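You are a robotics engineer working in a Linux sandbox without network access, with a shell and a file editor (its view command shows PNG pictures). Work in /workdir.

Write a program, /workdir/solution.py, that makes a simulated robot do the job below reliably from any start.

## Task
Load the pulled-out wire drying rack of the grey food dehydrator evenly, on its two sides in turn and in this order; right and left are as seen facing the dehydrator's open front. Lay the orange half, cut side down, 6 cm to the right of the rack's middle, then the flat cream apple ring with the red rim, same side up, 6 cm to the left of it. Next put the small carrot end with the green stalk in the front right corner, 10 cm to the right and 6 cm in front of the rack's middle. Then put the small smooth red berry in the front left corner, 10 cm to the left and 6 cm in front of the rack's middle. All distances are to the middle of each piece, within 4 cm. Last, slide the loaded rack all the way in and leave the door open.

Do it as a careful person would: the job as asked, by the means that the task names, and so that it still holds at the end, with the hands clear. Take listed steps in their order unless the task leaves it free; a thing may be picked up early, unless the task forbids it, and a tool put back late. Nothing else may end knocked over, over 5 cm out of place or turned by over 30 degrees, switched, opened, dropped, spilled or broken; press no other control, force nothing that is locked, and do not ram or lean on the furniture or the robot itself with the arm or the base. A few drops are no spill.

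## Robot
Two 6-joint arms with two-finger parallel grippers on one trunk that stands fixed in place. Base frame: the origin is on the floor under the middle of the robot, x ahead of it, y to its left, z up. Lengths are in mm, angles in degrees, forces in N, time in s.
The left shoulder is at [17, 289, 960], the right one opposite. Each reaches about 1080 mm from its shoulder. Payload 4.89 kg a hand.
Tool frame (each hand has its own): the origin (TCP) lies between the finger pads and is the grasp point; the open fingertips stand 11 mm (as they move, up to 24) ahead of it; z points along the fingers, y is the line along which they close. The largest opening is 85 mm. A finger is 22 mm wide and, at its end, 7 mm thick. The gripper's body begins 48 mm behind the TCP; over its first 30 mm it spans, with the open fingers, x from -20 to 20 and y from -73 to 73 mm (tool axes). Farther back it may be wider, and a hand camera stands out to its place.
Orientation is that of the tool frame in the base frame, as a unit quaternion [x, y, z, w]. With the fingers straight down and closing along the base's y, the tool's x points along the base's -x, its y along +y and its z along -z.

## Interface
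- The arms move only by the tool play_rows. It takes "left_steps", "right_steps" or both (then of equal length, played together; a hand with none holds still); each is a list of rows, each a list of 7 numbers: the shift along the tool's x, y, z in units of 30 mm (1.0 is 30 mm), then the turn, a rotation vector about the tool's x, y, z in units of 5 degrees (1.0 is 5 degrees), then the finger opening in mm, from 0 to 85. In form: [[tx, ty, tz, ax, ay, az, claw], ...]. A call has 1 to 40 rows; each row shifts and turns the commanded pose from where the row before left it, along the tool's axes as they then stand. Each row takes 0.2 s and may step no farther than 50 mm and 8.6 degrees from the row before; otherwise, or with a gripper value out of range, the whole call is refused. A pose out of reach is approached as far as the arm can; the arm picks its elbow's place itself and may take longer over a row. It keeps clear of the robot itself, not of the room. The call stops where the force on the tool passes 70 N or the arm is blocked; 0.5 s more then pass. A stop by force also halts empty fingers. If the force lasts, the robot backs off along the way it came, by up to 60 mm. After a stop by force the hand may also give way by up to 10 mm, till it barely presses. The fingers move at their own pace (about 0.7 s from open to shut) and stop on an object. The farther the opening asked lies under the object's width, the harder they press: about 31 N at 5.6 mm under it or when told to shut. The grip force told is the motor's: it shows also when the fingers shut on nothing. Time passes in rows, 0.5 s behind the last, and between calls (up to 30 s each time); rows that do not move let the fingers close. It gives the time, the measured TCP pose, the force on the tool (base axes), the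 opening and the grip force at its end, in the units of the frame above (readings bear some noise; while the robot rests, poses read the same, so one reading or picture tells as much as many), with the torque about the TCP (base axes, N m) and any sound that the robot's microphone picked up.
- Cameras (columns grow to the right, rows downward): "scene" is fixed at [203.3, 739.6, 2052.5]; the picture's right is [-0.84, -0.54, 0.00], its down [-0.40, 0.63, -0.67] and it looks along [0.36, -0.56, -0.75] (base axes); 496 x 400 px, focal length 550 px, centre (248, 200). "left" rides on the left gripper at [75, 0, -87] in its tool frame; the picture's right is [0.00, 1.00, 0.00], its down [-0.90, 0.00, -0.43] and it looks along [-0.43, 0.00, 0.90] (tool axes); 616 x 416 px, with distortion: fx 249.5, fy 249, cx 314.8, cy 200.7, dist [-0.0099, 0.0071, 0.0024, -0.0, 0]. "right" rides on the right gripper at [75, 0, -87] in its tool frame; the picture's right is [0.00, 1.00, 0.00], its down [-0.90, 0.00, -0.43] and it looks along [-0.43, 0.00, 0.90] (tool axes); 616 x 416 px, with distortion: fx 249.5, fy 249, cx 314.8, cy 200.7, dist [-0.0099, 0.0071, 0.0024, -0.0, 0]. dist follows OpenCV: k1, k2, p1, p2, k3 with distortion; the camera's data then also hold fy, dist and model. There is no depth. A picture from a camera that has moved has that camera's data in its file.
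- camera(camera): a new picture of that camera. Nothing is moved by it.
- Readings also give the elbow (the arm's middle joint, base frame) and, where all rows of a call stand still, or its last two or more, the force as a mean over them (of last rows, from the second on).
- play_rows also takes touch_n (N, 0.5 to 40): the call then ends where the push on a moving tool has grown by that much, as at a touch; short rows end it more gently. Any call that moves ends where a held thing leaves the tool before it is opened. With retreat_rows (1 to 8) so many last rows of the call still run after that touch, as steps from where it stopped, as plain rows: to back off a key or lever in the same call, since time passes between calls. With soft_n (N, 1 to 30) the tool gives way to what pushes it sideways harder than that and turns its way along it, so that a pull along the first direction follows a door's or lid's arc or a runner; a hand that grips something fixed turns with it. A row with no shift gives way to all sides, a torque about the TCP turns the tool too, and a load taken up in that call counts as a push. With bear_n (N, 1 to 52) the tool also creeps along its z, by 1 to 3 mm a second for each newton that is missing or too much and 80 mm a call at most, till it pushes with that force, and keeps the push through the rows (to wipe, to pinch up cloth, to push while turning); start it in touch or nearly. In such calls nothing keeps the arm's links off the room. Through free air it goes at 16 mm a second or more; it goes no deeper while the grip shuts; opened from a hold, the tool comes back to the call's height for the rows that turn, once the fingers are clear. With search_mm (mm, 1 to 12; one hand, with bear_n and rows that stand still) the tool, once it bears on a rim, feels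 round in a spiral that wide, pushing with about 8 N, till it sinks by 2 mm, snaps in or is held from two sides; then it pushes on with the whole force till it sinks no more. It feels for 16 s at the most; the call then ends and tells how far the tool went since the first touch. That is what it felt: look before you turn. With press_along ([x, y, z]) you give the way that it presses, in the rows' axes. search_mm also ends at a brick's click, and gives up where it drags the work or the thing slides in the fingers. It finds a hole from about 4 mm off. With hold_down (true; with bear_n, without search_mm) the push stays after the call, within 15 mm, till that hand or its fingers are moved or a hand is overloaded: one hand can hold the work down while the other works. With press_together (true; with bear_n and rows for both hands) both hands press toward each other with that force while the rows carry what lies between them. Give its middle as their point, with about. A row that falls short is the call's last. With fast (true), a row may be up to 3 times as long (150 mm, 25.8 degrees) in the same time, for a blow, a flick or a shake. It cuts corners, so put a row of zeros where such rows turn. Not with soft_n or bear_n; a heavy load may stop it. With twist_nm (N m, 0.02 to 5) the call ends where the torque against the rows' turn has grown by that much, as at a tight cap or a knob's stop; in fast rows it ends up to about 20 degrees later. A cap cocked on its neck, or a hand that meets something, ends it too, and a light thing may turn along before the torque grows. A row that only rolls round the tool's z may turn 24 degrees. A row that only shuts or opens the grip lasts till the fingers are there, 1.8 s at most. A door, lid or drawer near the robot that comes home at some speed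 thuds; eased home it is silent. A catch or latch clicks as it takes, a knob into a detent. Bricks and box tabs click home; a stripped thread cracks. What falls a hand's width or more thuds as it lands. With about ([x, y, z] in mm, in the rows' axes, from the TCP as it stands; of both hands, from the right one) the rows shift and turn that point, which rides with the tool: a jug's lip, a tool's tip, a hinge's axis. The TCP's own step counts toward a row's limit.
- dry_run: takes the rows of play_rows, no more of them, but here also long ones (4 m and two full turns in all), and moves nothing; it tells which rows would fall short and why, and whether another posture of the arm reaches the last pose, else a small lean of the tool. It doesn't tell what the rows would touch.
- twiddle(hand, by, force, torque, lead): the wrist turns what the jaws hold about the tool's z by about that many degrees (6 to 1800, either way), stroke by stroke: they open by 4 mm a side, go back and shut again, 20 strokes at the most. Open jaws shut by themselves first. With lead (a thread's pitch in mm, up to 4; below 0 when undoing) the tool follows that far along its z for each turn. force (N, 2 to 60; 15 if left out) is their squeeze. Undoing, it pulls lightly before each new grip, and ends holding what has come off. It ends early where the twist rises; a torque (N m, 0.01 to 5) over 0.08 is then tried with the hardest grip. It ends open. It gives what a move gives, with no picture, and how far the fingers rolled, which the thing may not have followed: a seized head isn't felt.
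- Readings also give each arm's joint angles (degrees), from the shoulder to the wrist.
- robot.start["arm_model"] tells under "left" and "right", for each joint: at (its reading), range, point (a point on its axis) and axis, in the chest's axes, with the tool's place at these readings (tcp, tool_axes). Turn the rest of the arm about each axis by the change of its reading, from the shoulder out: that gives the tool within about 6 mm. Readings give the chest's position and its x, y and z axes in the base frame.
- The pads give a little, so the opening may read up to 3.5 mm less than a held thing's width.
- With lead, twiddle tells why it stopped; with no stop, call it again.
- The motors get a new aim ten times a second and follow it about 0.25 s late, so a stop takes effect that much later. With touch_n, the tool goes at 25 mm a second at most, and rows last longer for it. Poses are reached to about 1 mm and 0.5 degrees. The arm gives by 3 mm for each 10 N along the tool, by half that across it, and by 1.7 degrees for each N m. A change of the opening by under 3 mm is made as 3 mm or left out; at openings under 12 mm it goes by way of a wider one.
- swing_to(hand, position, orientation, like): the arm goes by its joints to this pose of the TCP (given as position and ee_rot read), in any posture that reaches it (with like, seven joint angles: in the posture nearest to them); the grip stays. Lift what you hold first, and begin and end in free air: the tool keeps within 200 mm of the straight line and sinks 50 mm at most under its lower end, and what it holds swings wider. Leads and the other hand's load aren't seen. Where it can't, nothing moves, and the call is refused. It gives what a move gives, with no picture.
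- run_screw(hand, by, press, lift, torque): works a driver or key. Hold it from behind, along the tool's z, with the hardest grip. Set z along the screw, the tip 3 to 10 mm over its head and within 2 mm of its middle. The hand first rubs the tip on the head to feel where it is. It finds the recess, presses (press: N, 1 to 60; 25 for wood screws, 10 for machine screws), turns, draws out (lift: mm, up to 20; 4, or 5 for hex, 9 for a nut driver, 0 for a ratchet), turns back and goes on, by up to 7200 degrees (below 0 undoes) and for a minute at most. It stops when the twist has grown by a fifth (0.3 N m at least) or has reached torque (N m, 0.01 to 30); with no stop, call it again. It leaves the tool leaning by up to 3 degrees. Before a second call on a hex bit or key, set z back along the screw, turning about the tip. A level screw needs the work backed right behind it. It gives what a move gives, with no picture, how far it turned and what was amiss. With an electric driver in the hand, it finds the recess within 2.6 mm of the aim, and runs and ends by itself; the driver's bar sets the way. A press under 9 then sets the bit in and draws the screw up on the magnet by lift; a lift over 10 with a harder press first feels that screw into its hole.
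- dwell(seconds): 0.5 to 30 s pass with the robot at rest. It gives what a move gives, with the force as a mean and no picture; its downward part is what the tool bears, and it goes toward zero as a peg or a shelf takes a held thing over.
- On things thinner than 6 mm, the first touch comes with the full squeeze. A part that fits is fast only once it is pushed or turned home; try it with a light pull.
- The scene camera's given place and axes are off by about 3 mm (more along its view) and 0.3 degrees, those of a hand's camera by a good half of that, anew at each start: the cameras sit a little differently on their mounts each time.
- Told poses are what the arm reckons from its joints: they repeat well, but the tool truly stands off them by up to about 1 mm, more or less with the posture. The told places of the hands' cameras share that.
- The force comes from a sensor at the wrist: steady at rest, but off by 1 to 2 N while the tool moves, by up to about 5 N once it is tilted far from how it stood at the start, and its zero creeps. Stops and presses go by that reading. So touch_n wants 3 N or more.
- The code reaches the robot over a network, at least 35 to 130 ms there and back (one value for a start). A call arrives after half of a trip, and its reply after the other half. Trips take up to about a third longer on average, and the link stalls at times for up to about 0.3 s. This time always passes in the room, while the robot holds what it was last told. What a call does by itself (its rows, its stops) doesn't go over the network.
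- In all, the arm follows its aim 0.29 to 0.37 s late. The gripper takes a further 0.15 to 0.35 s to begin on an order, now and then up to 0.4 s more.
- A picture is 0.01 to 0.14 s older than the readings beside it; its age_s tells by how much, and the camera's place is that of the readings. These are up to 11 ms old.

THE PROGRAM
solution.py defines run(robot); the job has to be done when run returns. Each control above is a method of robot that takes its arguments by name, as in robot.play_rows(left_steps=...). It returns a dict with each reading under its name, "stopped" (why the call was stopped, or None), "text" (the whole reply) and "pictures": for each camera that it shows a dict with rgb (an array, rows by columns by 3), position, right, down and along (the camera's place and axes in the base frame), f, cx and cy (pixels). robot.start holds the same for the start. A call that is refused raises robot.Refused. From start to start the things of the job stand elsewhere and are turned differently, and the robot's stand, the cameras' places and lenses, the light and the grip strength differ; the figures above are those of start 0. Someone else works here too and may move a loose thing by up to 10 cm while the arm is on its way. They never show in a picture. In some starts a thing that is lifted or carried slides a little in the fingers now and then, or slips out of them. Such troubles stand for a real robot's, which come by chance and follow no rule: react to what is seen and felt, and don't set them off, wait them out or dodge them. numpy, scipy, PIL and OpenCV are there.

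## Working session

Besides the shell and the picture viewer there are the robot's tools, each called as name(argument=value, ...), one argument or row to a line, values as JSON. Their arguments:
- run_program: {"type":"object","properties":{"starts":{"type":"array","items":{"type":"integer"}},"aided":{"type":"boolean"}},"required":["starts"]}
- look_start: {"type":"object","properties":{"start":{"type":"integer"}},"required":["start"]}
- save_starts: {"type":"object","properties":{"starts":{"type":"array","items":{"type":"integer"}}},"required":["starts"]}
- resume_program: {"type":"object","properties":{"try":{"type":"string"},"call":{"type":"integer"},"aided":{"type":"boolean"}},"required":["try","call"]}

Start 0 reads:
t: 0.0
left_position: [449.0, 152.9, 1231.6]
left_ee_rot: [0.0, 1.0, 0.0, 0.0]
left_wrist_force: [0.0, 0.0, 0.0]
left_wrist_torque: [0.0, 0.0, 0.0]
left_opening: 85.1
left_gripper_force: 0.2
left_joint angles: [17.9, -3.9, 0.0, 80.7, 76.8, 90.0, 18.0]
left_elbow: [30.1, 421.8, 1383.9]
right_position: [351.0, -165.5, 1297.1]
right_ee_rot: [0.0, 1.0, 0.001, 0.0]
right_wrist_force: [0.0, 0.0, 0.0]
right_wrist_torque: [0.0, 0.0, 0.0]
right_opening: 85.1
right_gripper_force: 0.1
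right_joint angles: [20.8, -12.7, 0.0, 77.8, 65.2, 89.9, 20.9]
right_elbow: [-30.0, -447.0, 1374.9]
chest position: [-0.0, 0.0, 960.0]
chest axes: [[1.0, 0.0, 0.0], [0.0, 1.0, 0.0], [0.0, 0.0, 1.0]]
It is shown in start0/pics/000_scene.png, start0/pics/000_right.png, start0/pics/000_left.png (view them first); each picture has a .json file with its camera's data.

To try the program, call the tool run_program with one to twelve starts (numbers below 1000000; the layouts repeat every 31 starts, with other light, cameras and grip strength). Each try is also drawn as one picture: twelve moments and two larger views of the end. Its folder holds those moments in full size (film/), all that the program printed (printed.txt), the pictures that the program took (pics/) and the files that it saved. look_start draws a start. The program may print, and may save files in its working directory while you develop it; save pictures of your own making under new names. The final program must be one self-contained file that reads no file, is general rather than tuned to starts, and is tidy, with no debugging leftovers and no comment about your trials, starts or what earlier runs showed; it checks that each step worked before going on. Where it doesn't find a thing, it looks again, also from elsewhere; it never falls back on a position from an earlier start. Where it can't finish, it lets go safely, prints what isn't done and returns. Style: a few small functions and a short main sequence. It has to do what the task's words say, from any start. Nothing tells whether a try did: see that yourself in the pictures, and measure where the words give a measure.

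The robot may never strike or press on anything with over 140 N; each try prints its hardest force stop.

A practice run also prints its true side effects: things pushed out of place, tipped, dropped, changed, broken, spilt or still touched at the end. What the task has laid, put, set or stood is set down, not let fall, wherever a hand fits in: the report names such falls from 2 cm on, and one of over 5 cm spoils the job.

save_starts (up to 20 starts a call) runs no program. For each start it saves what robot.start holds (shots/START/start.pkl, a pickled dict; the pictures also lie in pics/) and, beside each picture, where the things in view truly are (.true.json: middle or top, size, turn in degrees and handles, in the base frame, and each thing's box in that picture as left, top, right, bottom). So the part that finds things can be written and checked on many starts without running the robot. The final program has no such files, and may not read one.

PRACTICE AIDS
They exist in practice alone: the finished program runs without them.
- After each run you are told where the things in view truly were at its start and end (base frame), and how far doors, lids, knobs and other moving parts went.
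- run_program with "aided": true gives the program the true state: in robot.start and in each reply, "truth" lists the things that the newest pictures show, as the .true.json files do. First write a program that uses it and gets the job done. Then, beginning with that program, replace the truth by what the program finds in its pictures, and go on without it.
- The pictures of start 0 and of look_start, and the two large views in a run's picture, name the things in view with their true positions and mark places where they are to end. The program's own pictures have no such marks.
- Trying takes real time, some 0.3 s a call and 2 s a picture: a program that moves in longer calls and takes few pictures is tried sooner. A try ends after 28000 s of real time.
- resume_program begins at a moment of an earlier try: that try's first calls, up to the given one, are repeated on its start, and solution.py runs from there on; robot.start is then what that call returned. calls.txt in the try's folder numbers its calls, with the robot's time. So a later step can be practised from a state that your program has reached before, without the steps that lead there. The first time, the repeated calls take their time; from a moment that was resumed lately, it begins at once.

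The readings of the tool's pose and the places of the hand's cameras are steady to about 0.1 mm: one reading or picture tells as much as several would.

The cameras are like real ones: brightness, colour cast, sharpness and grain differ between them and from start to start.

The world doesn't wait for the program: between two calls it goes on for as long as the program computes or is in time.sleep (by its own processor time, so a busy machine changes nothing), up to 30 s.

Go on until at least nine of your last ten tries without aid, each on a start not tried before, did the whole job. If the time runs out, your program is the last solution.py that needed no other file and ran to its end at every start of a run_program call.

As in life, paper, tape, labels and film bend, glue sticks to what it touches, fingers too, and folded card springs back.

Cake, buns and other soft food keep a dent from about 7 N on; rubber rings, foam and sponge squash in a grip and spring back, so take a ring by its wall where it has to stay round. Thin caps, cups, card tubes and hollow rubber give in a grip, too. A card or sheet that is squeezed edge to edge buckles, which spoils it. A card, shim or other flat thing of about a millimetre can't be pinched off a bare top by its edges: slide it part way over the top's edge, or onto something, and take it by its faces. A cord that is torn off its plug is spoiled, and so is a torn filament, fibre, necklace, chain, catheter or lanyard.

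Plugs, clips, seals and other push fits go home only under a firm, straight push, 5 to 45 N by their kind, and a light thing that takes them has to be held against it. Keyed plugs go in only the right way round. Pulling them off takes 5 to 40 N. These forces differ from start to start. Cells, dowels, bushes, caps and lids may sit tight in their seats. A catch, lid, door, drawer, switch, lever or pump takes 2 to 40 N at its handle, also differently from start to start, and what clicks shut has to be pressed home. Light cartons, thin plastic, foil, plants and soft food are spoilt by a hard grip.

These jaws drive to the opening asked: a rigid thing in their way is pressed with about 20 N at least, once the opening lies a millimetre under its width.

```bash
cd /workdir; ls -laR . | head -50; cat start0/pics/*.json; nproc; python3 -V; python3 -c "import cv2, scipy, numpy; print(cv2.__version__, scipy.__version__, numpy.__version__)"
```

```text
.:
total 16
drwxr-xr-x  4 agent agent 4096 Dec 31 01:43 .
drwxr-xr-x 22 root  root  4096 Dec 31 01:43 ..
drwxr-xr-x  2 agent agent 4096 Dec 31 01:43 pics
drwxr-xr-x  3 agent agent 4096 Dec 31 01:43 start0

./pics:
total 8
drwxr-xr-x 2 agent agent 4096 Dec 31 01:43 .
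drwxr-xr-x 4 agent agent 4096 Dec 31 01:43 ..

./start0:
total 12
drwxr-xr-x 3 agent agent 4096 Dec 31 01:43 .
drwxr-xr-x 4 agent agent 4096 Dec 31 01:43 ..
drwxr-xr-x 2 agent agent 4096 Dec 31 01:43 pics

./start0/pics:
total 1052
drwxr-xr-x 2 agent agent   4096 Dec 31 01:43 .
drwxr-xr-x 3 agent agent   4096 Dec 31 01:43 ..
-rw-r--r-- 1 agent agent    269 Jan  1  1970 000_left.json
-rw-r--r-- 1 agent agent 363169 Jan  1  1970 000_left.png
-rw-r--r-- 1 agent agent    269 Jan  1  1970 000_right.json
-rw-r--r-- 1 agent agent 360440 Jan  1  1970 000_right.png
-rw-r--r-- 1 agent agent    197 Jan  1  1970 000_scene.json
-rw-r--r-- 1 agent agent 331567 Jan  1  1970 000_scene.png
{"position": [373.7, 154.3, 1320.0], "right": [-0.0006, 1.0, 0.0004], "down": [0.9032, 0.0003, 0.4292], "along": [0.4292, 0.0006, -0.9032], "f": 249.5, "cx": 314.8, "cy": 200.7, "fy": 249.0, "dist": [-0.0099, 0.0071, 0.0024, -0.0, 0], "model": "radial", "age_s": 0.038}{"position": [277.2, -166.7, 1384.6], "right": [0.0003, 1.0, 0.003], "down": [0.9031, -0.0016, 0.4294], "along": [0.4294, 0.0026, -0.9031], "f": 249.5, "cx": 314.8, "cy": 200.7, "fy": 249.0, "dist": [-0.0099, 0.0071, 0.0024, -0.0, 0], "model": "radial", "age_s": 0.047}{"position": [203.3, 739.6, 2052.5], "right": [-0.8443, -0.5359, 0.0], "down": [-0.3999, 0.6301, -0.6656], "along": [0.3567, -0.5619, -0.7463], "f": 549.5, "cx": 248.0, "cy": 200.0, "age_s": 0.051}2
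Python 3.13.15
4.12.0 1.16.1 2.3.5
```

View /workdir/start0/pics/000_scene.png

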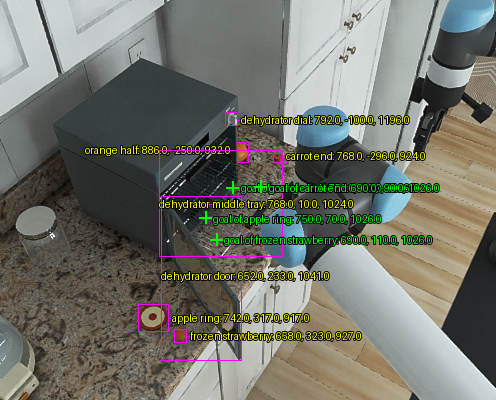

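View /workdir/start0/pics/000_right.png

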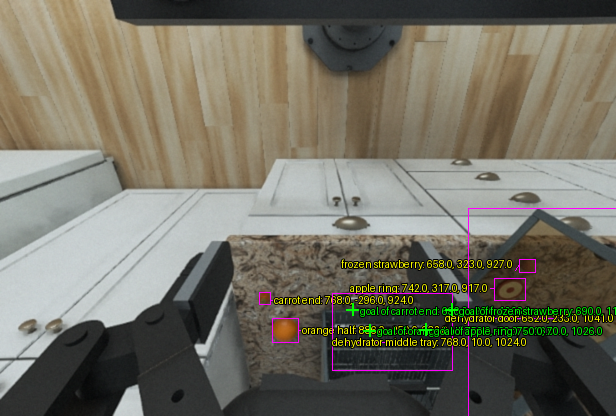

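View /workdir/start0/pics/000_left.png

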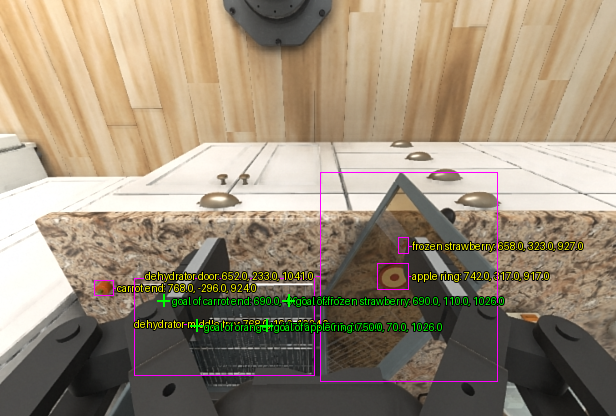

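save_starts(
  starts=[0,1,2,3,4,5,6,7,8,9,10,11,12,13,14,15,16,17,18,19],
)

```text
shots/0: start.pkl, pics/000_scene.true.json, pics/000_right.true.json, pics/000_left.true.json
shots/1: start.pkl, pics/000_scene.true.json, pics/000_right.true.json, pics/000_left.true.json
shots/2: start.pkl, pics/000_scene.true.json, pics/000_right.true.json, pics/000_left.true.json
shots/3: start.pkl, pics/000_scene.true.json, pics/000_right.true.json, pics/000_left.true.json
shots/4: start.pkl, pics/000_scene.true.json, pics/000_right.true.json, pics/000_left.true.json
shots/5: start.pkl, pics/000_scene.true.json, pics/000_right.true.json, pics/000_left.true.json
shots/6: start.pkl, pics/000_scene.true.json, pics/000_right.true.json, pics/000_left.true.json
shots/7: start.pkl, pics/000_scene.true.json, pics/000_right.true.json, pics/000_left.true.json
shots/8: start.pkl, pics/000_scene.true.json, pics/000_right.true.json, pics/000_left.true.json
shots/9: start.pkl, pics/000_scene.true.json, pics/000_right.true.json, pics/000_left.true.json
shots/10: start.pkl, pics/000_scene.true.json, pics/000_right.true.json, pics/000_left.true.json
shots/11: start.pkl, pics/000_scene.true.json, pics/000_right.true.json, pics/000_left.true.json
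shots/12: start.pkl, pics/000_scene.true.json, pics/000_right.true.json, pics/000_left.true.json
shots/13: start.pkl, pics/000_scene.true.json, pics/000_right.true.json, pics/000_left.true.json
shots/14: start.pkl, pics/000_scene.true.json, pics/000_right.true.json, pics/000_left.true.json
shots/15: start.pkl, pics/000_scene.true.json, pics/000_right.true.json, pics/000_left.true.json
shots/16: start.pkl, pics/000_scene.true.json, pics/000_right.true.json, pics/000_left.true.json
shots/17: start.pkl, pics/000_scene.true.json, pics/000_right.true.json, pics/000_left.true.json
shots/18: start.pkl, pics/000_scene.true.json, pics/000_right.true.json, pics/000_left.true.json
shots/19: start.pkl, pics/000_scene.true.json, pics/000_right.true.json, pics/000_left.true.json
```

```bash
cd /workdir; ls -R shots | head -40
```

```text
shots:
0
1
10
11
12
13
14
15
16
17
18
19
2
3
4
5
6
7
8
9

shots/0:
pics
start.pkl

shots/0/pics:
000_left.json
000_left.png
000_left.true.json
000_right.json
000_right.png
000_right.true.json
000_scene.json
000_scene.png
000_scene.true.json

shots/1:
pics
start.pkl
```

```bash
cd /workdir; cat shots/0/pics/000_scene.true.json; echo; cat shots/0/pics/000_left.true.json; echo; python3 -c "
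import pickle
d=pickle.load(open('shots/0/start.pkl','rb'))
for k,v in d.items():
    if k=='pictures':
        for c,p in v.items(): print(c,{a:(b.shape if a=='rgb' else b) for a,b in p.items()})
    else: print(k,':',v)
"
```

```text
{"time_s": 0.0, "things": [{"name": "orange half", "centre": [886.0, -250.0, 932.0], "size": [72.0, 72.0, 36.0], "yaw": -90.0, "tilt": 0, "foot_top_z": [914.0, 950.0], "box": [237, 142, 248, 162]}, {"name": "dehydrator middle rack", "top": [750.0, 10.0, 1026.0], "size": [250.0, 160.0], "yaw": -90.0}, {"name": "apple ring", "centre": [742.0, 317.0, 917.0], "size": [68.0, 65.0, 6.0], "yaw": -166.0, "tilt": 0, "foot_top_z": [914.0, 920.0], "box": [138, 304, 168, 331]}, {"name": "carrot end", "centre": [768.0, -296.0, 924.0], "size": [28.0, 28.0, 20.0], "yaw": -19.0, "tilt": 0, "foot_top_z": [914.0, 934.0], "box": [273, 153, 282, 162]}, {"name": "frozen strawberry", "centre": [658.0, 323.0, 927.0], "size": [28.0, 30.0, 28.0], "yaw": 92.0, "tilt": 8, "foot_top_z": [911.0, 944.0], "box": [174, 329, 186, 342]}, {"name": "dehydrator middle tray", "centre": [768.0, 10.0, 1024.0], "handles": [[651.0, 10.0, 1030.0]], "moves": "slides", "axis": [-1.0, 0.0, 0.0], "now": 170.0, "shut_open": [0.0, 170.0], "box": [159, 150, 282, 256]}, {"name": "dehydrator door", "centre": [652.0, 233.0, 1041.0], "handles": [[532.0, 316.0, 1044.0]], "moves": "turns", "axis": [0.0, 0.0, -1.0], "pivot": [800.0, 168.0, 914.0], "now": 115.0, "shut_open": [0.0, 115.0], "box": [161, 196, 241, 360]}, {"name": "dehydrator dial", "centre": [792.0, -100.0, 1196.0], "handles": [[786.0, -100.0, 1196.0]], "moves": "turns", "axis": [1.0, 0.0, 0.0], "pivot": [802.0, -100.0, 1196.0], "now": 0.0, "shut_open": [0.0, 180.0], "box": [225, 112, 237, 125]}]}
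{"time_s": 0.0, "things": [{"name": "orange half", "centre": [886.0, -250.0, 932.0], "size": [72.0, 72.0, 36.0], "yaw": -90.0, "tilt": 0, "foot_top_z": [914.0, 950.0]}, {"name": "dehydrator middle rack", "top": [750.0, 10.0, 1026.0], "size": [250.0, 160.0], "yaw": -90.0}, {"name": "apple ring", "centre": [742.0, 317.0, 917.0], "size": [68.0, 65.0, 6.0], "yaw": -166.0, "tilt": 0, "foot_top_z": [914.0, 920.0], "box": [377, 263, 408, 289]}, {"name": "carrot end", "centre": [768.0, -296.0, 924.0], "size": [28.0, 28.0, 20.0], "yaw": -19.0, "tilt": 0, "foot_top_z": [914.0, 934.0], "box": [94, 280, 113, 295]}, {"name": "frozen strawberry", "centre": [658.0, 323.0, 927.0], "size": [28.0, 30.0, 28.0], "yaw": 92.0, "tilt": 8, "foot_top_z": [911.0, 944.0], "box": [398, 237, 408, 253]}, {"name": "dehydrator middle tray", "centre": [768.0, 10.0, 1024.0], "handles": [[651.0, 10.0, 1030.0]], "moves": "slides", "axis": [-1.0, 0.0, 0.0], "now": 170.0, "shut_open": [0.0, 170.0], "box": [134, 278, 314, 375]}, {"name": "dehydrator door", "centre": [652.0, 233.0, 1041.0], "handles": [[532.0, 316.0, 1044.0]], "moves": "turns", "axis": [0.0, 0.0, -1.0], "pivot": [800.0, 168.0, 914.0], "now": 115.0, "shut_open": [0.0, 115.0], "box": [320, 172, 497, 381]}, {"name": "dehydrator dial", "centre": [792.0, -100.0, 1196.0], "handles": [[786.0, -100.0, 1196.0]], "moves": "turns", "axis": [1.0, 0.0, 0.0], "pivot": [802.0, -100.0, 1196.0], "now": 0.0, "shut_open": [0.0, 180.0]}]}
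stopped : None
text : t: 0.0
left_position: [449.0, 152.9, 1231.6]
left_ee_rot: [0.0, 1.0, 0.0, 0.0]
left_wrist_force: [0.0, 0.0, 0.0]
left_wrist_torque: [0.0, 0.0, 0.0]
left_opening: 85.1
left_gripper_force: 0.2
left_joint angles: [17.9, -3.9, 0.0, 80.7, 76.8, 90.0, 18.0]
left_elbow: [30.1, 421.8, 1383.9]
right_position: [351.0, -165.5, 1297.1]
right_ee_rot: [0.0, 1.0, 0.001, 0.0]
right_wrist_force: [0.0, 0.0, 0.0]
right_wrist_torque: [0.0, 0.0, 0.0]
right_opening: 85.1
right_gripper_force: 0.1
right_joint angles: [20.8, -12.7, 0.0, 77.8, 65.2, 89.9, 20.9]
right_elbow: [-30.0, -447.0, 1374.9]
chest position: [-0.0, 0.0, 960.0]
chest axes: [[1.0, 0.0, 0.0], [0.0, 1.0, 0.0], [0.0, 0.0, 1.0]]
t : 0.0
left_position : [449.0, 152.9, 1231.6]
left_ee_rot : [0.0, 1.0, 0.0, 0.0]
left_wrist_force : [0.0, 0.0, 0.0]
left_wrist_torque : [0.0, 0.0, 0.0]
left_opening : 85.1
left_gripper_force : 0.2
left_joint angles : [17.9, -3.9, 0.0, 80.7, 76.8, 90.0, 18.0]
left_elbow : [30.1, 421.8, 1383.9]
right_position : [351.0, -165.5, 1297.1]
right_ee_rot : [0.0, 1.0, 0.001, 0.0]
right_wrist_force : [0.0, 0.0, 0.0]
right_wrist_torque : [0.0, 0.0, 0.0]
right_opening : 85.1
right_gripper_force : 0.1
right_joint angles : [20.8, -12.7, 0.0, 77.8, 65.2, 89.9, 20.9]
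right_elbow : [-30.0, -447.0, 1374.9]
chest position : [-0.0, 0.0, 960.0]
chest axes : [[1.0, 0.0, 0.0], [0.0, 1.0, 0.0], [0.0, 0.0, 1.0]]
scene {'position': array([ 203.3,  739.6, 2052.5]), 'right': array([-0.8443, -0.5359,  0.    ]), 'down': array([-0.3999,  0.6301, -0.6656]), 'along': array([ 0.3567, -0.5619, -0.7463]), 'f': 549.5, 'cx': 248.0, 'cy': 200.0, 'age_s': 0.051, 'rgb': (400, 496, 3)}
right {'position': array([ 277.2, -166.7, 1384.6]), 'right': array([3.e-04, 1.e+00, 3.e-03]), 'down': array([ 0.9031, -0.0016,  0.4294]), 'along': array([ 0.4294,  0.0026, -0.9031]), 'f': 249.5, 'cx': 314.8, 'cy': 200.7, 'fy': 249.0, 'dist': array([-0.0099,  0.0071,  0.0024, -0.    ,  0.    ]), 'model': 'radial', 'age_s': 0.047, 'rgb': (416, 616, 3)}
left {'position': array([ 373.7,  154.3, 1320. ]), 'right': array([-6.e-04,  1.e+00,  4.e-04]), 'down': array([9.032e-01, 3.000e-04, 4.292e-01]), 'along': array([ 4.292e-01,  6.000e-04, -9.032e-01]), 'f': 249.5, 'cx': 314.8, 'cy': 200.7, 'fy': 249.0, 'dist': array([-0.0099,  0.0071,  0.0024, -0.    ,  0.    ]), 'model': 'radial', 'age_s': 0.038, 'rgb': (416, 616, 3)}
arm_model : {'left': {'at': [17.95, -3.95, 0.0, 80.75, 76.78, 89.95, 17.97], 'range': [[-170.0, 170.0], [-95.0, 112.0], [0.0, 0.0], [2.0, 164.0], [-66.0, 273.0], [-170.0, 170.0], [-175.0, 175.0]], 'point': [[60.0, 420.0, 0.0], [17.5, 288.7, 0.0], [17.5, 288.7, 0.0], [30.0, 422.4, 424.0], [393.1, 304.7, 513.5], [353.9, 183.9, 513.5], [449.0, 153.0, 413.5]], 'axis': [[0.0, 0.0, -1.0], [0.3082, 0.9513, 0.0], [0.0, 0.0, 0.0], [0.3082, 0.9513, 0.0], [-0.3082, -0.9513, 0.0], [0.9513, -0.3082, -0.0003], [0.0005, 0.0007, 1.0]], 'slides': [False, False, False, False, False, False, False], 'tcp': [448.9, 152.9, 271.4], 'tool_axes': [[-1.0, -0.0004, 0.0005], [-0.0004, 1.0, -0.0007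], [-0.0005, -0.0007, -1.0]]}, 'right': {'at': [20.83, -12.67, 0.0, 77.84, 65.18, 89.89, 20.85], 'range': [[-170.0, 170.0], [-95.0, 112.0], [0.0, 0.0], [2.0, 164.0], [-66.0, 273.0], [-170.0, 170.0], [-175.0, 175.0]], 'point': [[60.0, -420.0, 0.0], [10.9, -291.0, 0.0], [10.9, -291.0, 0.0], [-29.6, -446.6, 414.6], [302.9, -320.1, 579.3], [257.7, -201.4, 579.3], [351.1, -165.6, 479.3]], 'axis': [[0.0, 0.0, 1.0], [-0.3557, 0.9346, 0.0], [0.0, 0.0, 0.0], [-0.3557, 0.9346, 0.0], [0.3557, -0.9346, 0.0], [-0.9346, -0.3557, -0.0003], [-0.0005, 0.002, -1.0]], 'slides': [False, False, False, False, False, False, False], 'tcp': [351.1, -165.4, 337.2], 'tool_axes': [[-1.0, 0.0003, 0.0005], [0.0003, 1.0, 0.002], [-0.0005, 0.002, -1.0]]}}
```

```bash
cd /workdir; mkdir -p tmp; python3 -c "
import cv2, numpy as np
for cam in ['scene','left','right']:
  for b in range(0,20,12):
    ims=[cv2.imread(f'shots/{i}/pics/000_{cam}.png') for i in range(b,min(b+12,20))]
    for i,im in enumerate(ims): cv2.putText(im,str(b+i),(5,25),0,1,(0,0,255),2)
    while len(ims)%4: ims.append(ims[0]*0)
    cv2.imwrite(f'tmp/m_{cam}_{b}.png',np.vstack([np.hstack(ims[i:i+4]) for i in range(0,len(ims),4)]))
"
```

```text
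(no output)
```

save_starts(
  starts=[20,21,22,23,24,25,26,27,28,29,30],
)

```text
shots/20: start.pkl, pics/000_scene.true.json, pics/000_right.true.json, pics/000_left.true.json
shots/21: start.pkl, pics/000_scene.true.json, pics/000_right.true.json, pics/000_left.true.json
shots/22: start.pkl, pics/000_scene.true.json, pics/000_right.true.json, pics/000_left.true.json
shots/23: start.pkl, pics/000_scene.true.json, pics/000_right.true.json, pics/000_left.true.json
shots/24: start.pkl, pics/000_scene.true.json, pics/000_right.true.json, pics/000_left.true.json
shots/25: start.pkl, pics/000_scene.true.json, pics/000_right.true.json, pics/000_left.true.json
shots/26: start.pkl, pics/000_scene.true.json, pics/000_right.true.json, pics/000_left.true.json
shots/27: start.pkl, pics/000_scene.true.json, pics/000_right.true.json, pics/000_left.true.json
shots/28: start.pkl, pics/000_scene.true.json, pics/000_right.true.json, pics/000_left.true.json
shots/29: start.pkl, pics/000_scene.true.json, pics/000_right.true.json, pics/000_left.true.json
shots/30: start.pkl, pics/000_scene.true.json, pics/000_right.true.json, pics/000_left.true.json
```

```bash
cd /workdir; python3 -c "
import cv2, numpy as np
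for cam in ['scene','left','right']:
  for b in range(0,31,12):
    ims=[cv2.imread(f'shots/{i}/pics/000_{cam}.png') for i in range(b,min(b+12,31))]
    for i,im in enumerate(ims): cv2.putText(im,str(b+i),(5,25),0,1,(0,0,255),2)
    while len(ims)%4: ims.append(ims[0]*0)
    cv2.imwrite(f'tmp/m_{cam}_{b}.png',np.vstack([np.hstack(ims[i:i+4]) for i in range(0,len(ims),4)]))
"
python3 -c "
import json,pickle
for i in range(31):
    T={}
    for c in ['scene','left','right']:
        for t in json.load(open(f'shots/{i}/pics/000_{c}.true.json'))['things']: T[t['name']]=t
    d=pickle.load(open(f'shots/{i}/start.pkl','rb'))
    print('==',i,d['left_position'],d['right_position'],d['chest position'],d['pictures']['scene']['position'], d['pictures']['scene']['f'], d['pictures']['left']['f'])
    for n,t in T.items():
        print('   ',n,{k:v for k,v in t.items() if k not in('name','box','moves','shut_open')})
" > tmp/truth.txt; head -120 tmp/truth.txt
```

```text
== 0 [449.0, 152.9, 1231.6] [351.0, -165.5, 1297.1] [-0.0, 0.0, 960.0] [ 203.3  739.6 2052.5] 549.5 249.5
    orange half {'centre': [886.0, -250.0, 932.0], 'size': [72.0, 72.0, 36.0], 'yaw': -90.0, 'tilt': 0, 'foot_top_z': [914.0, 950.0]}
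    dehydrator middle rack {'top': [750.0, 10.0, 1026.0], 'size': [250.0, 160.0], 'yaw': -90.0}
    apple ring {'centre': [742.0, 317.0, 917.0], 'size': [68.0, 65.0, 6.0], 'yaw': -166.0, 'tilt': 0, 'foot_top_z': [914.0, 920.0]}
    carrot end {'centre': [768.0, -296.0, 924.0], 'size': [28.0, 28.0, 20.0], 'yaw': -19.0, 'tilt': 0, 'foot_top_z': [914.0, 934.0]}
    frozen strawberry {'centre': [658.0, 323.0, 927.0], 'size': [28.0, 30.0, 28.0], 'yaw': 92.0, 'tilt': 8, 'foot_top_z': [911.0, 944.0]}
    dehydrator middle tray {'centre': [768.0, 10.0, 1024.0], 'handles': [[651.0, 10.0, 1030.0]], 'axis': [-1.0, 0.0, 0.0], 'now': 170.0}
    dehydrator door {'centre': [652.0, 233.0, 1041.0], 'handles': [[532.0, 316.0, 1044.0]], 'axis': [0.0, 0.0, -1.0], 'pivot': [800.0, 168.0, 914.0], 'now': 115.0}
    dehydrator dial {'centre': [792.0, -100.0, 1196.0], 'handles': [[786.0, -100.0, 1196.0]], 'axis': [1.0, 0.0, 0.0], 'pivot': [802.0, -100.0, 1196.0], 'now': 0.0}
== 1 [348.6, 171.0, 1286.6] [500.7, -252.1, 1240.1] [-0.1, 0.1, 959.8] [ 430.9  -26.9 2081.6] 377.6 249.5
    orange half {'centre': [893.0, -300.0, 932.0], 'size': [72.0, 72.0, 36.0], 'yaw': -90.0, 'tilt': 0, 'foot_top_z': [914.0, 950.0]}
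    dehydrator middle rack {'top': [750.0, -40.0, 1026.0], 'size': [250.0, 160.0], 'yaw': -90.0}
    apple ring {'centre': [656.0, 321.0, 917.0], 'size': [68.0, 65.0, 6.0], 'yaw': 93.0, 'tilt': 0, 'foot_top_z': [914.0, 920.0]}
    carrot end {'centre': [734.0, -397.0, 924.0], 'size': [28.0, 28.0, 20.0], 'yaw': 119.0, 'tilt': 0, 'foot_top_z': [914.0, 934.0]}
    frozen strawberry {'centre': [797.0, 542.0, 927.0], 'size': [28.0, 30.0, 28.0], 'yaw': 86.0, 'tilt': 8, 'foot_top_z': [911.0, 944.0]}
    dehydrator middle tray {'centre': [768.0, -40.0, 1024.0], 'handles': [[651.0, -40.0, 1030.0]], 'axis': [-1.0, 0.0, 0.0], 'now': 170.0}
    dehydrator dial {'centre': [792.0, -150.0, 1196.0], 'handles': [[786.0, -150.0, 1196.0]], 'axis': [1.0, 0.0, 0.0], 'pivot': [802.0, -150.0, 1196.0], 'now': 0.0}
    dehydrator door {'centre': [652.0, 183.0, 1041.0], 'handles': [[532.0, 266.0, 1044.0]], 'axis': [0.0, 0.0, -1.0], 'pivot': [800.0, 118.0, 914.0], 'now': 115.0}
== 2 [379.3, 81.9, 1268.5] [443.1, -344.0, 1254.5] [-0.1, 0.1, 960.0] [ 369.8 -896.7 2069.8] 536.1 249.5
    orange half {'centre': [854.0, -400.0, 932.0], 'size': [72.0, 72.0, 36.0], 'yaw': -90.0, 'tilt': 0, 'foot_top_z': [914.0, 950.0]}
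    dehydrator middle rack {'top': [700.0, -140.0, 1026.0], 'size': [250.0, 160.0], 'yaw': -90.0}
    apple ring {'centre': [680.0, 130.0, 917.0], 'size': [68.0, 65.0, 6.0], 'yaw': -176.0, 'tilt': 0, 'foot_top_z': [914.0, 920.0]}
    carrot end {'centre': [716.0, -458.0, 924.0], 'size': [28.0, 28.0, 20.0], 'yaw': -144.0, 'tilt': 0, 'foot_top_z': [914.0, 934.0]}
    frozen strawberry {'centre': [680.0, 415.0, 927.0], 'size': [28.0, 30.0, 28.0], 'yaw': -177.0, 'tilt': 8, 'foot_top_z': [911.0, 944.0]}
    dehydrator middle tray {'centre': [718.0, -140.0, 1024.0], 'handles': [[601.0, -140.0, 1030.0]], 'axis': [-1.0, 0.0, 0.0], 'now': 170.0}
    dehydrator door {'centre': [602.0, 83.0, 1041.0], 'handles': [[482.0, 166.0, 1044.0]], 'axis': [0.0, 0.0, -1.0], 'pivot': [750.0, 18.0, 914.0], 'now': 115.0}
    dehydrator dial {'centre': [742.0, -250.0, 1196.0], 'handles': [[736.0, -250.0, 1196.0]], 'axis': [1.0, 0.0, 0.0], 'pivot': [752.0, -250.0, 1196.0], 'now': 0.0}
== 3 [366.7, 128.1, 1280.7] [344.5, -179.0, 1300.2] [-0.1, -0.0, 959.9] [ 526.7 -578.  1891.6] 402.5 249.5
    orange half {'centre': [668.0, -304.0, 932.0], 'size': [72.0, 72.0, 36.0], 'yaw': 179.0, 'tilt': 0, 'foot_top_z': [914.0, 950.0]}
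    dehydrator middle rack {'top': [750.0, -90.0, 1026.0], 'size': [250.0, 160.0], 'yaw': -90.0}
    apple ring {'centre': [692.0, 449.0, 917.0], 'size': [68.0, 65.0, 6.0], 'yaw': 82.0, 'tilt': 0, 'foot_top_z': [914.0, 920.0]}
    carrot end {'centre': [794.0, -400.0, 924.0], 'size': [28.0, 28.0, 20.0], 'yaw': 6.0, 'tilt': 0, 'foot_top_z': [914.0, 934.0]}
    frozen strawberry {'centre': [788.0, 322.0, 927.0], 'size': [28.0, 30.0, 28.0], 'yaw': -60.0, 'tilt': 8, 'foot_top_z': [911.0, 944.0]}
    dehydrator middle tray {'centre': [768.0, -90.0, 1024.0], 'handles': [[651.0, -90.0, 1030.0]], 'axis': [-1.0, 0.0, 0.0], 'now': 170.0}
    dehydrator door {'centre': [652.0, 133.0, 1041.0], 'handles': [[532.0, 216.0, 1044.0]], 'axis': [0.0, 0.0, -1.0], 'pivot': [800.0, 68.0, 914.0], 'now': 115.0}
== 4 [356.2, 154.2, 1317.9] [450.6, -146.2, 1231.8] [0.1, -0.1, 960.1] [  86.8  820.9 1603.6] 450.9 249.5
    orange half {'centre': [711.0, -367.0, 932.0], 'size': [72.0, 72.0, 36.0], 'yaw': 92.0, 'tilt': 0, 'foot_top_z': [914.0, 950.0]}
    dehydrator middle rack {'top': [700.0, -40.0, 1026.0], 'size': [250.0, 160.0], 'yaw': -90.0}
    apple ring {'centre': [740.0, 476.0, 917.0], 'size': [68.0, 65.0, 6.0], 'yaw': 81.0, 'tilt': 0, 'foot_top_z': [914.0, 920.0]}
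    carrot end {'centre': [659.0, -298.0, 924.0], 'size': [28.0, 28.0, 20.0], 'yaw': 94.0, 'tilt': 0, 'foot_top_z': [914.0, 934.0]}
    frozen strawberry {'centre': [597.0, 555.0, 927.0], 'size': [28.0, 30.0, 28.0], 'yaw': -64.0, 'tilt': 8, 'foot_top_z': [911.0, 944.0]}
    dehydrator middle tray {'centre': [718.0, -40.0, 1024.0], 'handles': [[601.0, -40.0, 1030.0]], 'axis': [-1.0, 0.0, 0.0], 'now': 170.0}
    dehydrator dial {'centre': [742.0, -150.0, 1196.0], 'handles': [[736.0, -150.0, 1196.0]], 'axis': [1.0, 0.0, 0.0], 'pivot': [752.0, -150.0, 1196.0], 'now': 0.0}
    dehydrator door {'centre': [602.0, 183.0, 1041.0], 'handles': [[482.0, 266.0, 1044.0]], 'axis': [0.0, 0.0, -1.0], 'pivot': [750.0, 118.0, 914.0], 'now': 115.0}
== 5 [489.0, 274.6, 1237.8] [395.1, -582.9, 1215.9] [-0.0, 0.1, 959.9] [ 346.1 -648.4 1960.6] 523.6 249.5
    orange half {'centre': [1021.0, -200.0, 932.0], 'size': [72.0, 72.0, 36.0], 'yaw': -90.0, 'tilt': 0, 'foot_top_z': [914.0, 950.0]}
    dehydrator middle rack {'top': [800.0, 60.0, 1026.0], 'size': [250.0, 160.0], 'yaw': -90.0}
    apple ring {'centre': [971.0, 440.0, 917.0], 'size': [68.0, 65.0, 6.0], 'yaw': -90.0, 'tilt': 0, 'foot_top_z': [914.0, 920.0]}
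    carrot end {'centre': [760.0, -286.0, 924.0], 'size': [28.0, 28.0, 20.0], 'yaw': -127.0, 'tilt': 0, 'foot_top_z': [914.0, 934.0]}
    frozen strawberry {'centre': [676.0, 560.0, 927.0], 'size': [28.0, 30.0, 28.0], 'yaw': -110.0, 'tilt': 8, 'foot_top_z': [911.0, 944.0]}
    dehydrator middle tray {'centre': [818.0, 60.0, 1024.0], 'handles': [[701.0, 60.0, 1030.0]], 'axis': [-1.0, 0.0, 0.0], 'now': 170.0}
    dehydrator door {'centre': [702.0, 283.0, 1041.0], 'handles': [[582.0, 366.0, 1044.0]], 'axis': [0.0, 0.0, -1.0], 'pivot': [850.0, 218.0, 914.0], 'now': 115.0}
== 6 [359.3, 145.5, 1271.0] [430.7, -198.1, 1267.2] [-0.1, 0.0, 960.1] [ 525.9  626.9 1768.7] 391.6 249.5
    orange half {'centre': [800.0, -414.0, 932.0], 'size': [72.0, 72.0, 36.0], 'yaw': -90.0, 'tilt': 0, 'foot_top_z': [914.0, 950.0]}
    dehydrator middle rack {'top': [750.0, -90.0, 1026.0], 'size': [250.0, 160.0], 'yaw': -90.0}
    apple ring {'centre': [693.0, 303.0, 917.0], 'size': [68.0, 65.0, 6.0], 'yaw': 82.0, 'tilt': 0, 'foot_top_z': [914.0, 920.0]}
    carrot end {'centre': [678.0, -347.0, 924.0], 'size': [28.0, 28.0, 20.0], 'yaw': 36.0, 'tilt': 0, 'foot_top_z': [914.0, 934.0]}
    frozen strawberry {'centre': [683.0, 223.0, 927.0], 'size': [28.0, 30.0, 28.0], 'yaw': -83.0, 'tilt': 8, 'foot_top_z': [911.0, 944.0]}
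    dehydrator middle tray {'centre': [768.0, -90.0, 1024.0], 'handles': [[651.0, -90.0, 1030.0]], 'axis': [-1.0, 0.0, 0.0], 'now': 170.0}
    dehydrator dial {'centre': [792.0, -200.0, 1196.0], 'handles': [[786.0, -200.0, 1196.0]], 'axis': [1.0, 0.0, 0.0], 'pivot': [802.0, -200.0, 1196.0], 'now': 0.0}
    dehydrator door {'centre': [652.0, 133.0, 1041.0], 'handles': [[532.0, 216.0, 1044.0]], 'axis': [0.0, 0.0, -1.0], 'pivot': [800.0, 68.0, 914.0], 'now': 115.0}
== 7 [367.2, 125.5, 1296.6] [408.5, -241.0, 1294.7] [0.1, 0.2, 960.0] [ 452.9 -143.1 2030.4] 405.3 249.5
    orange half {'centre': [907.0, -300.0, 932.0], 'size': [72.0, 72.0, 36.0], 'yaw': -90.0, 'tilt': 0, 'foot_top_z': [914.0, 950.0]}
    dehydrator middle rack {'top': [700.0, -40.0, 1026.0], 'size': [250.0, 160.0], 'yaw': -90.0}
    apple ring {'centre': [725.0, 382.0, 917.0], 'size': [68.0, 65.0, 6.0], 'yaw': 81.0, 'tilt': 0, 'foot_top_z': [914.0, 920.0]}
    carrot end {'centre': [706.0, -343.0, 924.0], 'size': [28.0, 28.0, 20.0], 'yaw': -89.0, 'tilt': 0, 'foot_top_z': [914.0, 934.0]}
    frozen strawberry {'centre': [651.0, 203.0, 927.0], 'size': [28.0, 30.0, 28.0], 'yaw': 63.0, 'tilt': 8, 'foot_top_z': [911.0, 944.0]}
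    dehydrator middle tray {'centre': [718.0, -40.0, 1024.0], 'handles': [[601.0, -40.0, 1030.0]], 'axis': [-1.0, 0.0, 0.0], 'now': 170.0}
    dehydrator door {'centre': [602.0, 183.0, 1041.0], 'handles': [[482.0, 266.0, 1044.0]], 'axis': [0.0, 0.0, -1.0], 'pivot': [750.0, 118.0, 914.0], 'now': 115.0}
    dehydrator dial {'centre': [742.0, -150.0, 1196.0], 'handles': [[736.0, -150.0, 1196.0]], 'axis': [1.0, 0.0, 0.0], 'pivot': [752.0, -150.0, 1196.0], 'now': 0.0}
== 8 [455.9, 131.7, 1231.6] [433.3, -192.7, 1270.4] [-0.1, 0.0, 959.7] [ 498.   550.7 1808.6] 388.9 249.5
    orange half {'centre': [862.0, -350.0, 932.0], 'size': [72.0, 72.0, 36.0], 'yaw': -90.0, 'tilt': 0, 'foot_top_z': [914.0, 950.0]}
    dehydrator middle rack {'top': [750.0, -90.0, 1026.0], 'size': [250.0, 160.0], 'yaw': -90.0}
    apple ring {'centre': [777.0, 286.0, 917.0], 'size': [68.0, 65.0, 6.0], 'yaw': -1.0, 'tilt': 0, 'foot_top_z': [914.0, 920.0]}
    carrot end {'centre': [722.0, -387.0, 924.0], 'size': [28.0, 28.0, 20.0], 'yaw': -150.0, 'tilt': 0, 'foot_top_z': [914.0, 934.0]}
    frozen strawberry {'centre': [707.0, 334.0, 927.0], 'size': [28.0, 30.0, 28.0], 'yaw': 41.0, 'tilt': 8, 'foot_top_z': [911.0, 944.0]}
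    dehydrator middle tray {'centre': [768.0, -90.0, 1024.0], 'handles': [[651.0, -90.0, 1030.0]], 'axis': [-1.0, 0.0, 0.0], 'now': 170.0}
    dehydrator door {'centre': [652.0, 133.0, 1041.0], 'handles': [[532.0, 216.0, 1044.0]], 'axis': [0.0, 0.0, -1.0], 'pivot': [800.0, 68.0, 914.0], 'now': 115.0}
    dehydrator dial {'centre': [792.0, -200.0, 1196.0], 'handles': [[786.0, -200.0, 1196.0]], 'axis': [1.0, 0.0, 0.0], 'pivot': [802.0, -200.0, 1196.0], 'now': 0.0}
== 9 [356.7, 152.0, 1292.6] [452.6, -141.8, 1225.3] [-0.0, -0.0, 959.9] [ 309.8  499.5 1852.9] 500.1 249.5
    orange half {'centre': [815.0, -152.0, 932.0], 'size': [72.0, 72.0, 36.0], 'yaw': -172.0, 'tilt': 0, 'foot_top_z': [914.0, 950.0]}
    dehydrator middle rack {'top': [850.0, 10.0, 1026.0], 'size': [250.0, 160.0], 'yaw': -90.0}
    apple ring {'centre': [828.0, 381.0, 917.0], 'size': [68.0, 65.0, 6.0], 'yaw': -176.0, 'tilt': 0, 'foot_top_z': [914.0, 920.0]}
    carrot end {'centre': [856.0, -294.0, 924.0], 'size': [28.0, 28.0, 20.0], 'yaw': 63.0, 'tilt': 0, 'foot_top_z': [914.0, 934.0]}
    frozen strawberry {'centre': [745.0, 333.0, 927.0], 'size': [28.0, 30.0, 28.0], 'yaw': 24.0, 'tilt': 8, 'foot_top_z': [911.0, 944.0]}
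    dehydrator middle tray {'centre': [868.0, 10.0, 1024.0], 'handles': [[751.0, 10.0, 1030.0]], 'axis': [-1.0, 0.0, 0.0], 'now': 170.0}
    dehydrator dial {'centre': [892.0, -100.0, 1196.0], 'handles': [[886.0, -100.0, 1196.0]], 'axis': [1.0, 0.0, 0.0], 'pivot': [902.0, -100.0, 1196.0], 'now': 0.0}
== 10 [376.2, 95.5, 1283.5] [348.2, -170.6, 1284.3] [-0.1, 0.1, 959.9] [ 399.6  693.5 1660.8] 430.7 249.5
    orange half {'centre': [839.0, -350.0, 932.0], 'size': [72.0, 72.0, 36.0], 'yaw': -90.0, 'tilt': 0, 'foot_top_z': [914.0, 950.0]}
    dehydrator middle rack {'top': [750.0, -90.0, 1026.0], 'size': [250.0, 160.0], 'yaw': -90.0}
    apple ring {'centre': [738.0, 335.0, 917.0], 'size': [68.0, 65.0, 6.0], 'yaw': 15.0, 'tilt': 0, 'foot_top_z': [914.0, 920.0]}
    carrot end {'centre': [693.0, -414.0, 924.0], 'size': [28.0, 28.0, 20.0], 'yaw': -161.0, 'tilt': 0, 'foot_top_z': [914.0, 934.0]}
    frozen strawberry {'centre': [700.0, 265.0, 927.0], 'size': [28.0, 30.0, 28.0], 'yaw': -11.0, 'tilt': 8, 'foot_top_z': [911.0, 944.0]}
    dehydrator middle tray {'centre': [768.0, -90.0, 1024.0], 'handles': [[651.0, -90.0, 1030.0]], 'axis': [-1.0, 0.0, 0.0], 'now': 170.0}
    dehydrator door {'centre': [652.0, 133.0, 1041.0], 'handles': [[532.0, 216.0, 1044.0]], 'axis': [0.0, 0.0, -1.0], 'pivot': [800.0, 68.0, 914.0], 'now': 115.0}
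== 11 [419.4, 221.0, 1274.1] [381.8, -594.1, 1300.1] [0.1, 0.1, 959.8] [ 644.1  775.8 1930.5] 400.7 249.5
    dehydrator middle rack {'top': [800.0, 60.0, 1026.0], 'size': [250.0, 160.0], 'yaw': -90.0}
    apple ring {'centre': [778.0, 514.0, 917.0], 'size': [68.0, 65.0, 6.0], 'yaw': -168.0, 'tilt': 0, 'foot_top_z': [914.0, 920.0]}
    carrot end {'centre': [817.0, -269.0, 924.0], 'size': [28.0, 28.0, 20.0], 'yaw': -15.0, 'tilt': 0, 'foot_top_z': [914.0, 934.0]}
    frozen strawberry {'centre': [781.0, 318.0, 927.0], 'size': [28.0, 30.0, 28.0], 'yaw': -111.0, 'tilt': 8, 'foot_top_z': [911.0, 944.0]}
    dehydrator middle tray {'centre': [818.0, 60.0, 1024.0], 'handles': [[701.0, 60.0, 1030.0]], 'axis': [-1.0, 0.0, 0.0], 'now': 170.0}
    dehydrator door {'centre': [702.0, 283.0, 1041.0], 'handles': [[582.0, 366.0, 1044.0]], 'axis': [0.0, 0.0, -1.0], 'pivot': [850.0, 218.0, 914.0], 'now': 115.0}
== 12 [413.2, 233.0, 1262.5] [366.1, -127.4, 1316.2] [-0.0, -0.0, 960.1] [ 284.9 -648.7 2077.8] 549.5 249.5
    orange half {'centre': [1054.0, -150.0, 932.0], 'size': [72.0, 72.0, 36.0], 'yaw': -90.0, 'tilt': 0, 'foot_top_z': [914.0, 950.0]}
    dehydrator middle rack {'top': [850.0, 110.0, 1026.0], 'size': [250.0, 160.0], 'yaw': -90.0}
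    apple ring {'centre': [1004.0, 490.0, 917.0], 'size': [68.0, 65.0, 6.0], 'yaw': -90.0, 'tilt': 0, 'foot_top_z': [914.0, 920.0]}
    carrot end {'centre': [776.0, -195.0, 924.0], 'size': [28.0, 28.0, 20.0], 'yaw': 132.0, 'tilt': 0, 'foot_top_z': [914.0, 934.0]}
    frozen strawberry {'centre': [861.0, 416.0, 927.0], 'size': [28.0, 30.0, 28.0], 'yaw': -66.0, 'tilt': 8, 'foot_top_z': [911.0, 944.0]}
    dehydrator middle tray {'centre': [868.0, 110.0, 1024.0], 'handles': [[751.0, 110.0, 1030.0]], 'axis': [-1.0, 0.0, 0.0], 'now': 170.0}
    dehydrator door {'centre': [752.0, 333.0, 1041.0], 'handles': [[632.0, 416.0, 1044.0]], 'axis': [0.0, 0.0, -1.0], 'pivot': [900.0, 268.0, 914.0], 'now': 115.0}
== 13 [372.3, 108.0, 1281.8] [365.4, -129.9, 1292.5] [-0.0, -0.0, 960.1] [ 126.7  614.5 2119.1] 549.5 249.5
    orange half {'centre': [914.0, -300.0, 932.0], 'size': [72.0, 72.0, 36.0], 'yaw': -90.0, 'tilt': 0, 'foot_top_z': [914.0, 950.0]}
    dehydrator middle rack {'top': [800.0, -40.0, 1026.0], 'size': [250.0, 160.0], 'yaw': -90.0}
    apple ring {'centre': [706.0, 364.0, 917.0], 'size': [68.0, 65.0, 6.0], 'yaw': 93.0, 'tilt': 0, 'foot_top_z': [914.0, 920.0]}
    carrot end {'centre': [753.0, -364.0, 924.0], 'size': [28.0, 28.0, 20.0], 'yaw': 129.0, 'tilt': 0, 'foot_top_z': [914.0, 934.0]}
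    frozen strawberry {'centre': [819.0, 224.0, 927.0], 'size': [28.0, 30.0, 28.0], 'yaw': -157.0, 'tilt': 8, 'foot_top_z': [911.0, 944.0]}
    dehydrator middle tray {'centre': [818.0, -40.0, 1024.0], 'handles': [[701.0, -40.0, 1030.0]], 'axis': [-1.0, 0.0, 0.0], 'now': 170.0}
    dehydrator door {'centre': [702.0, 183.0, 1041.0], 'handles': [[582.0, 266.0, 1044.0]], 'axis': [0.0, 0.0, -1.0], 'pivot': [850.0, 118.0, 914.0], 'now': 115.0}
== 14 [456.7, 128.5, 1196.2] [434.9, -188.7, 1267.8] [-0.2, -0.0, 960.0] [ 513.1 -550.4 1869.2] 372.1 249.5
    orange half {'centre': [901.0, -350.0, 932.0], 'size': [72.0, 72.0, 36.0], 'yaw': -90.0, 'tilt': 0, 'foot_top_z': [914.0, 950.0]}
```

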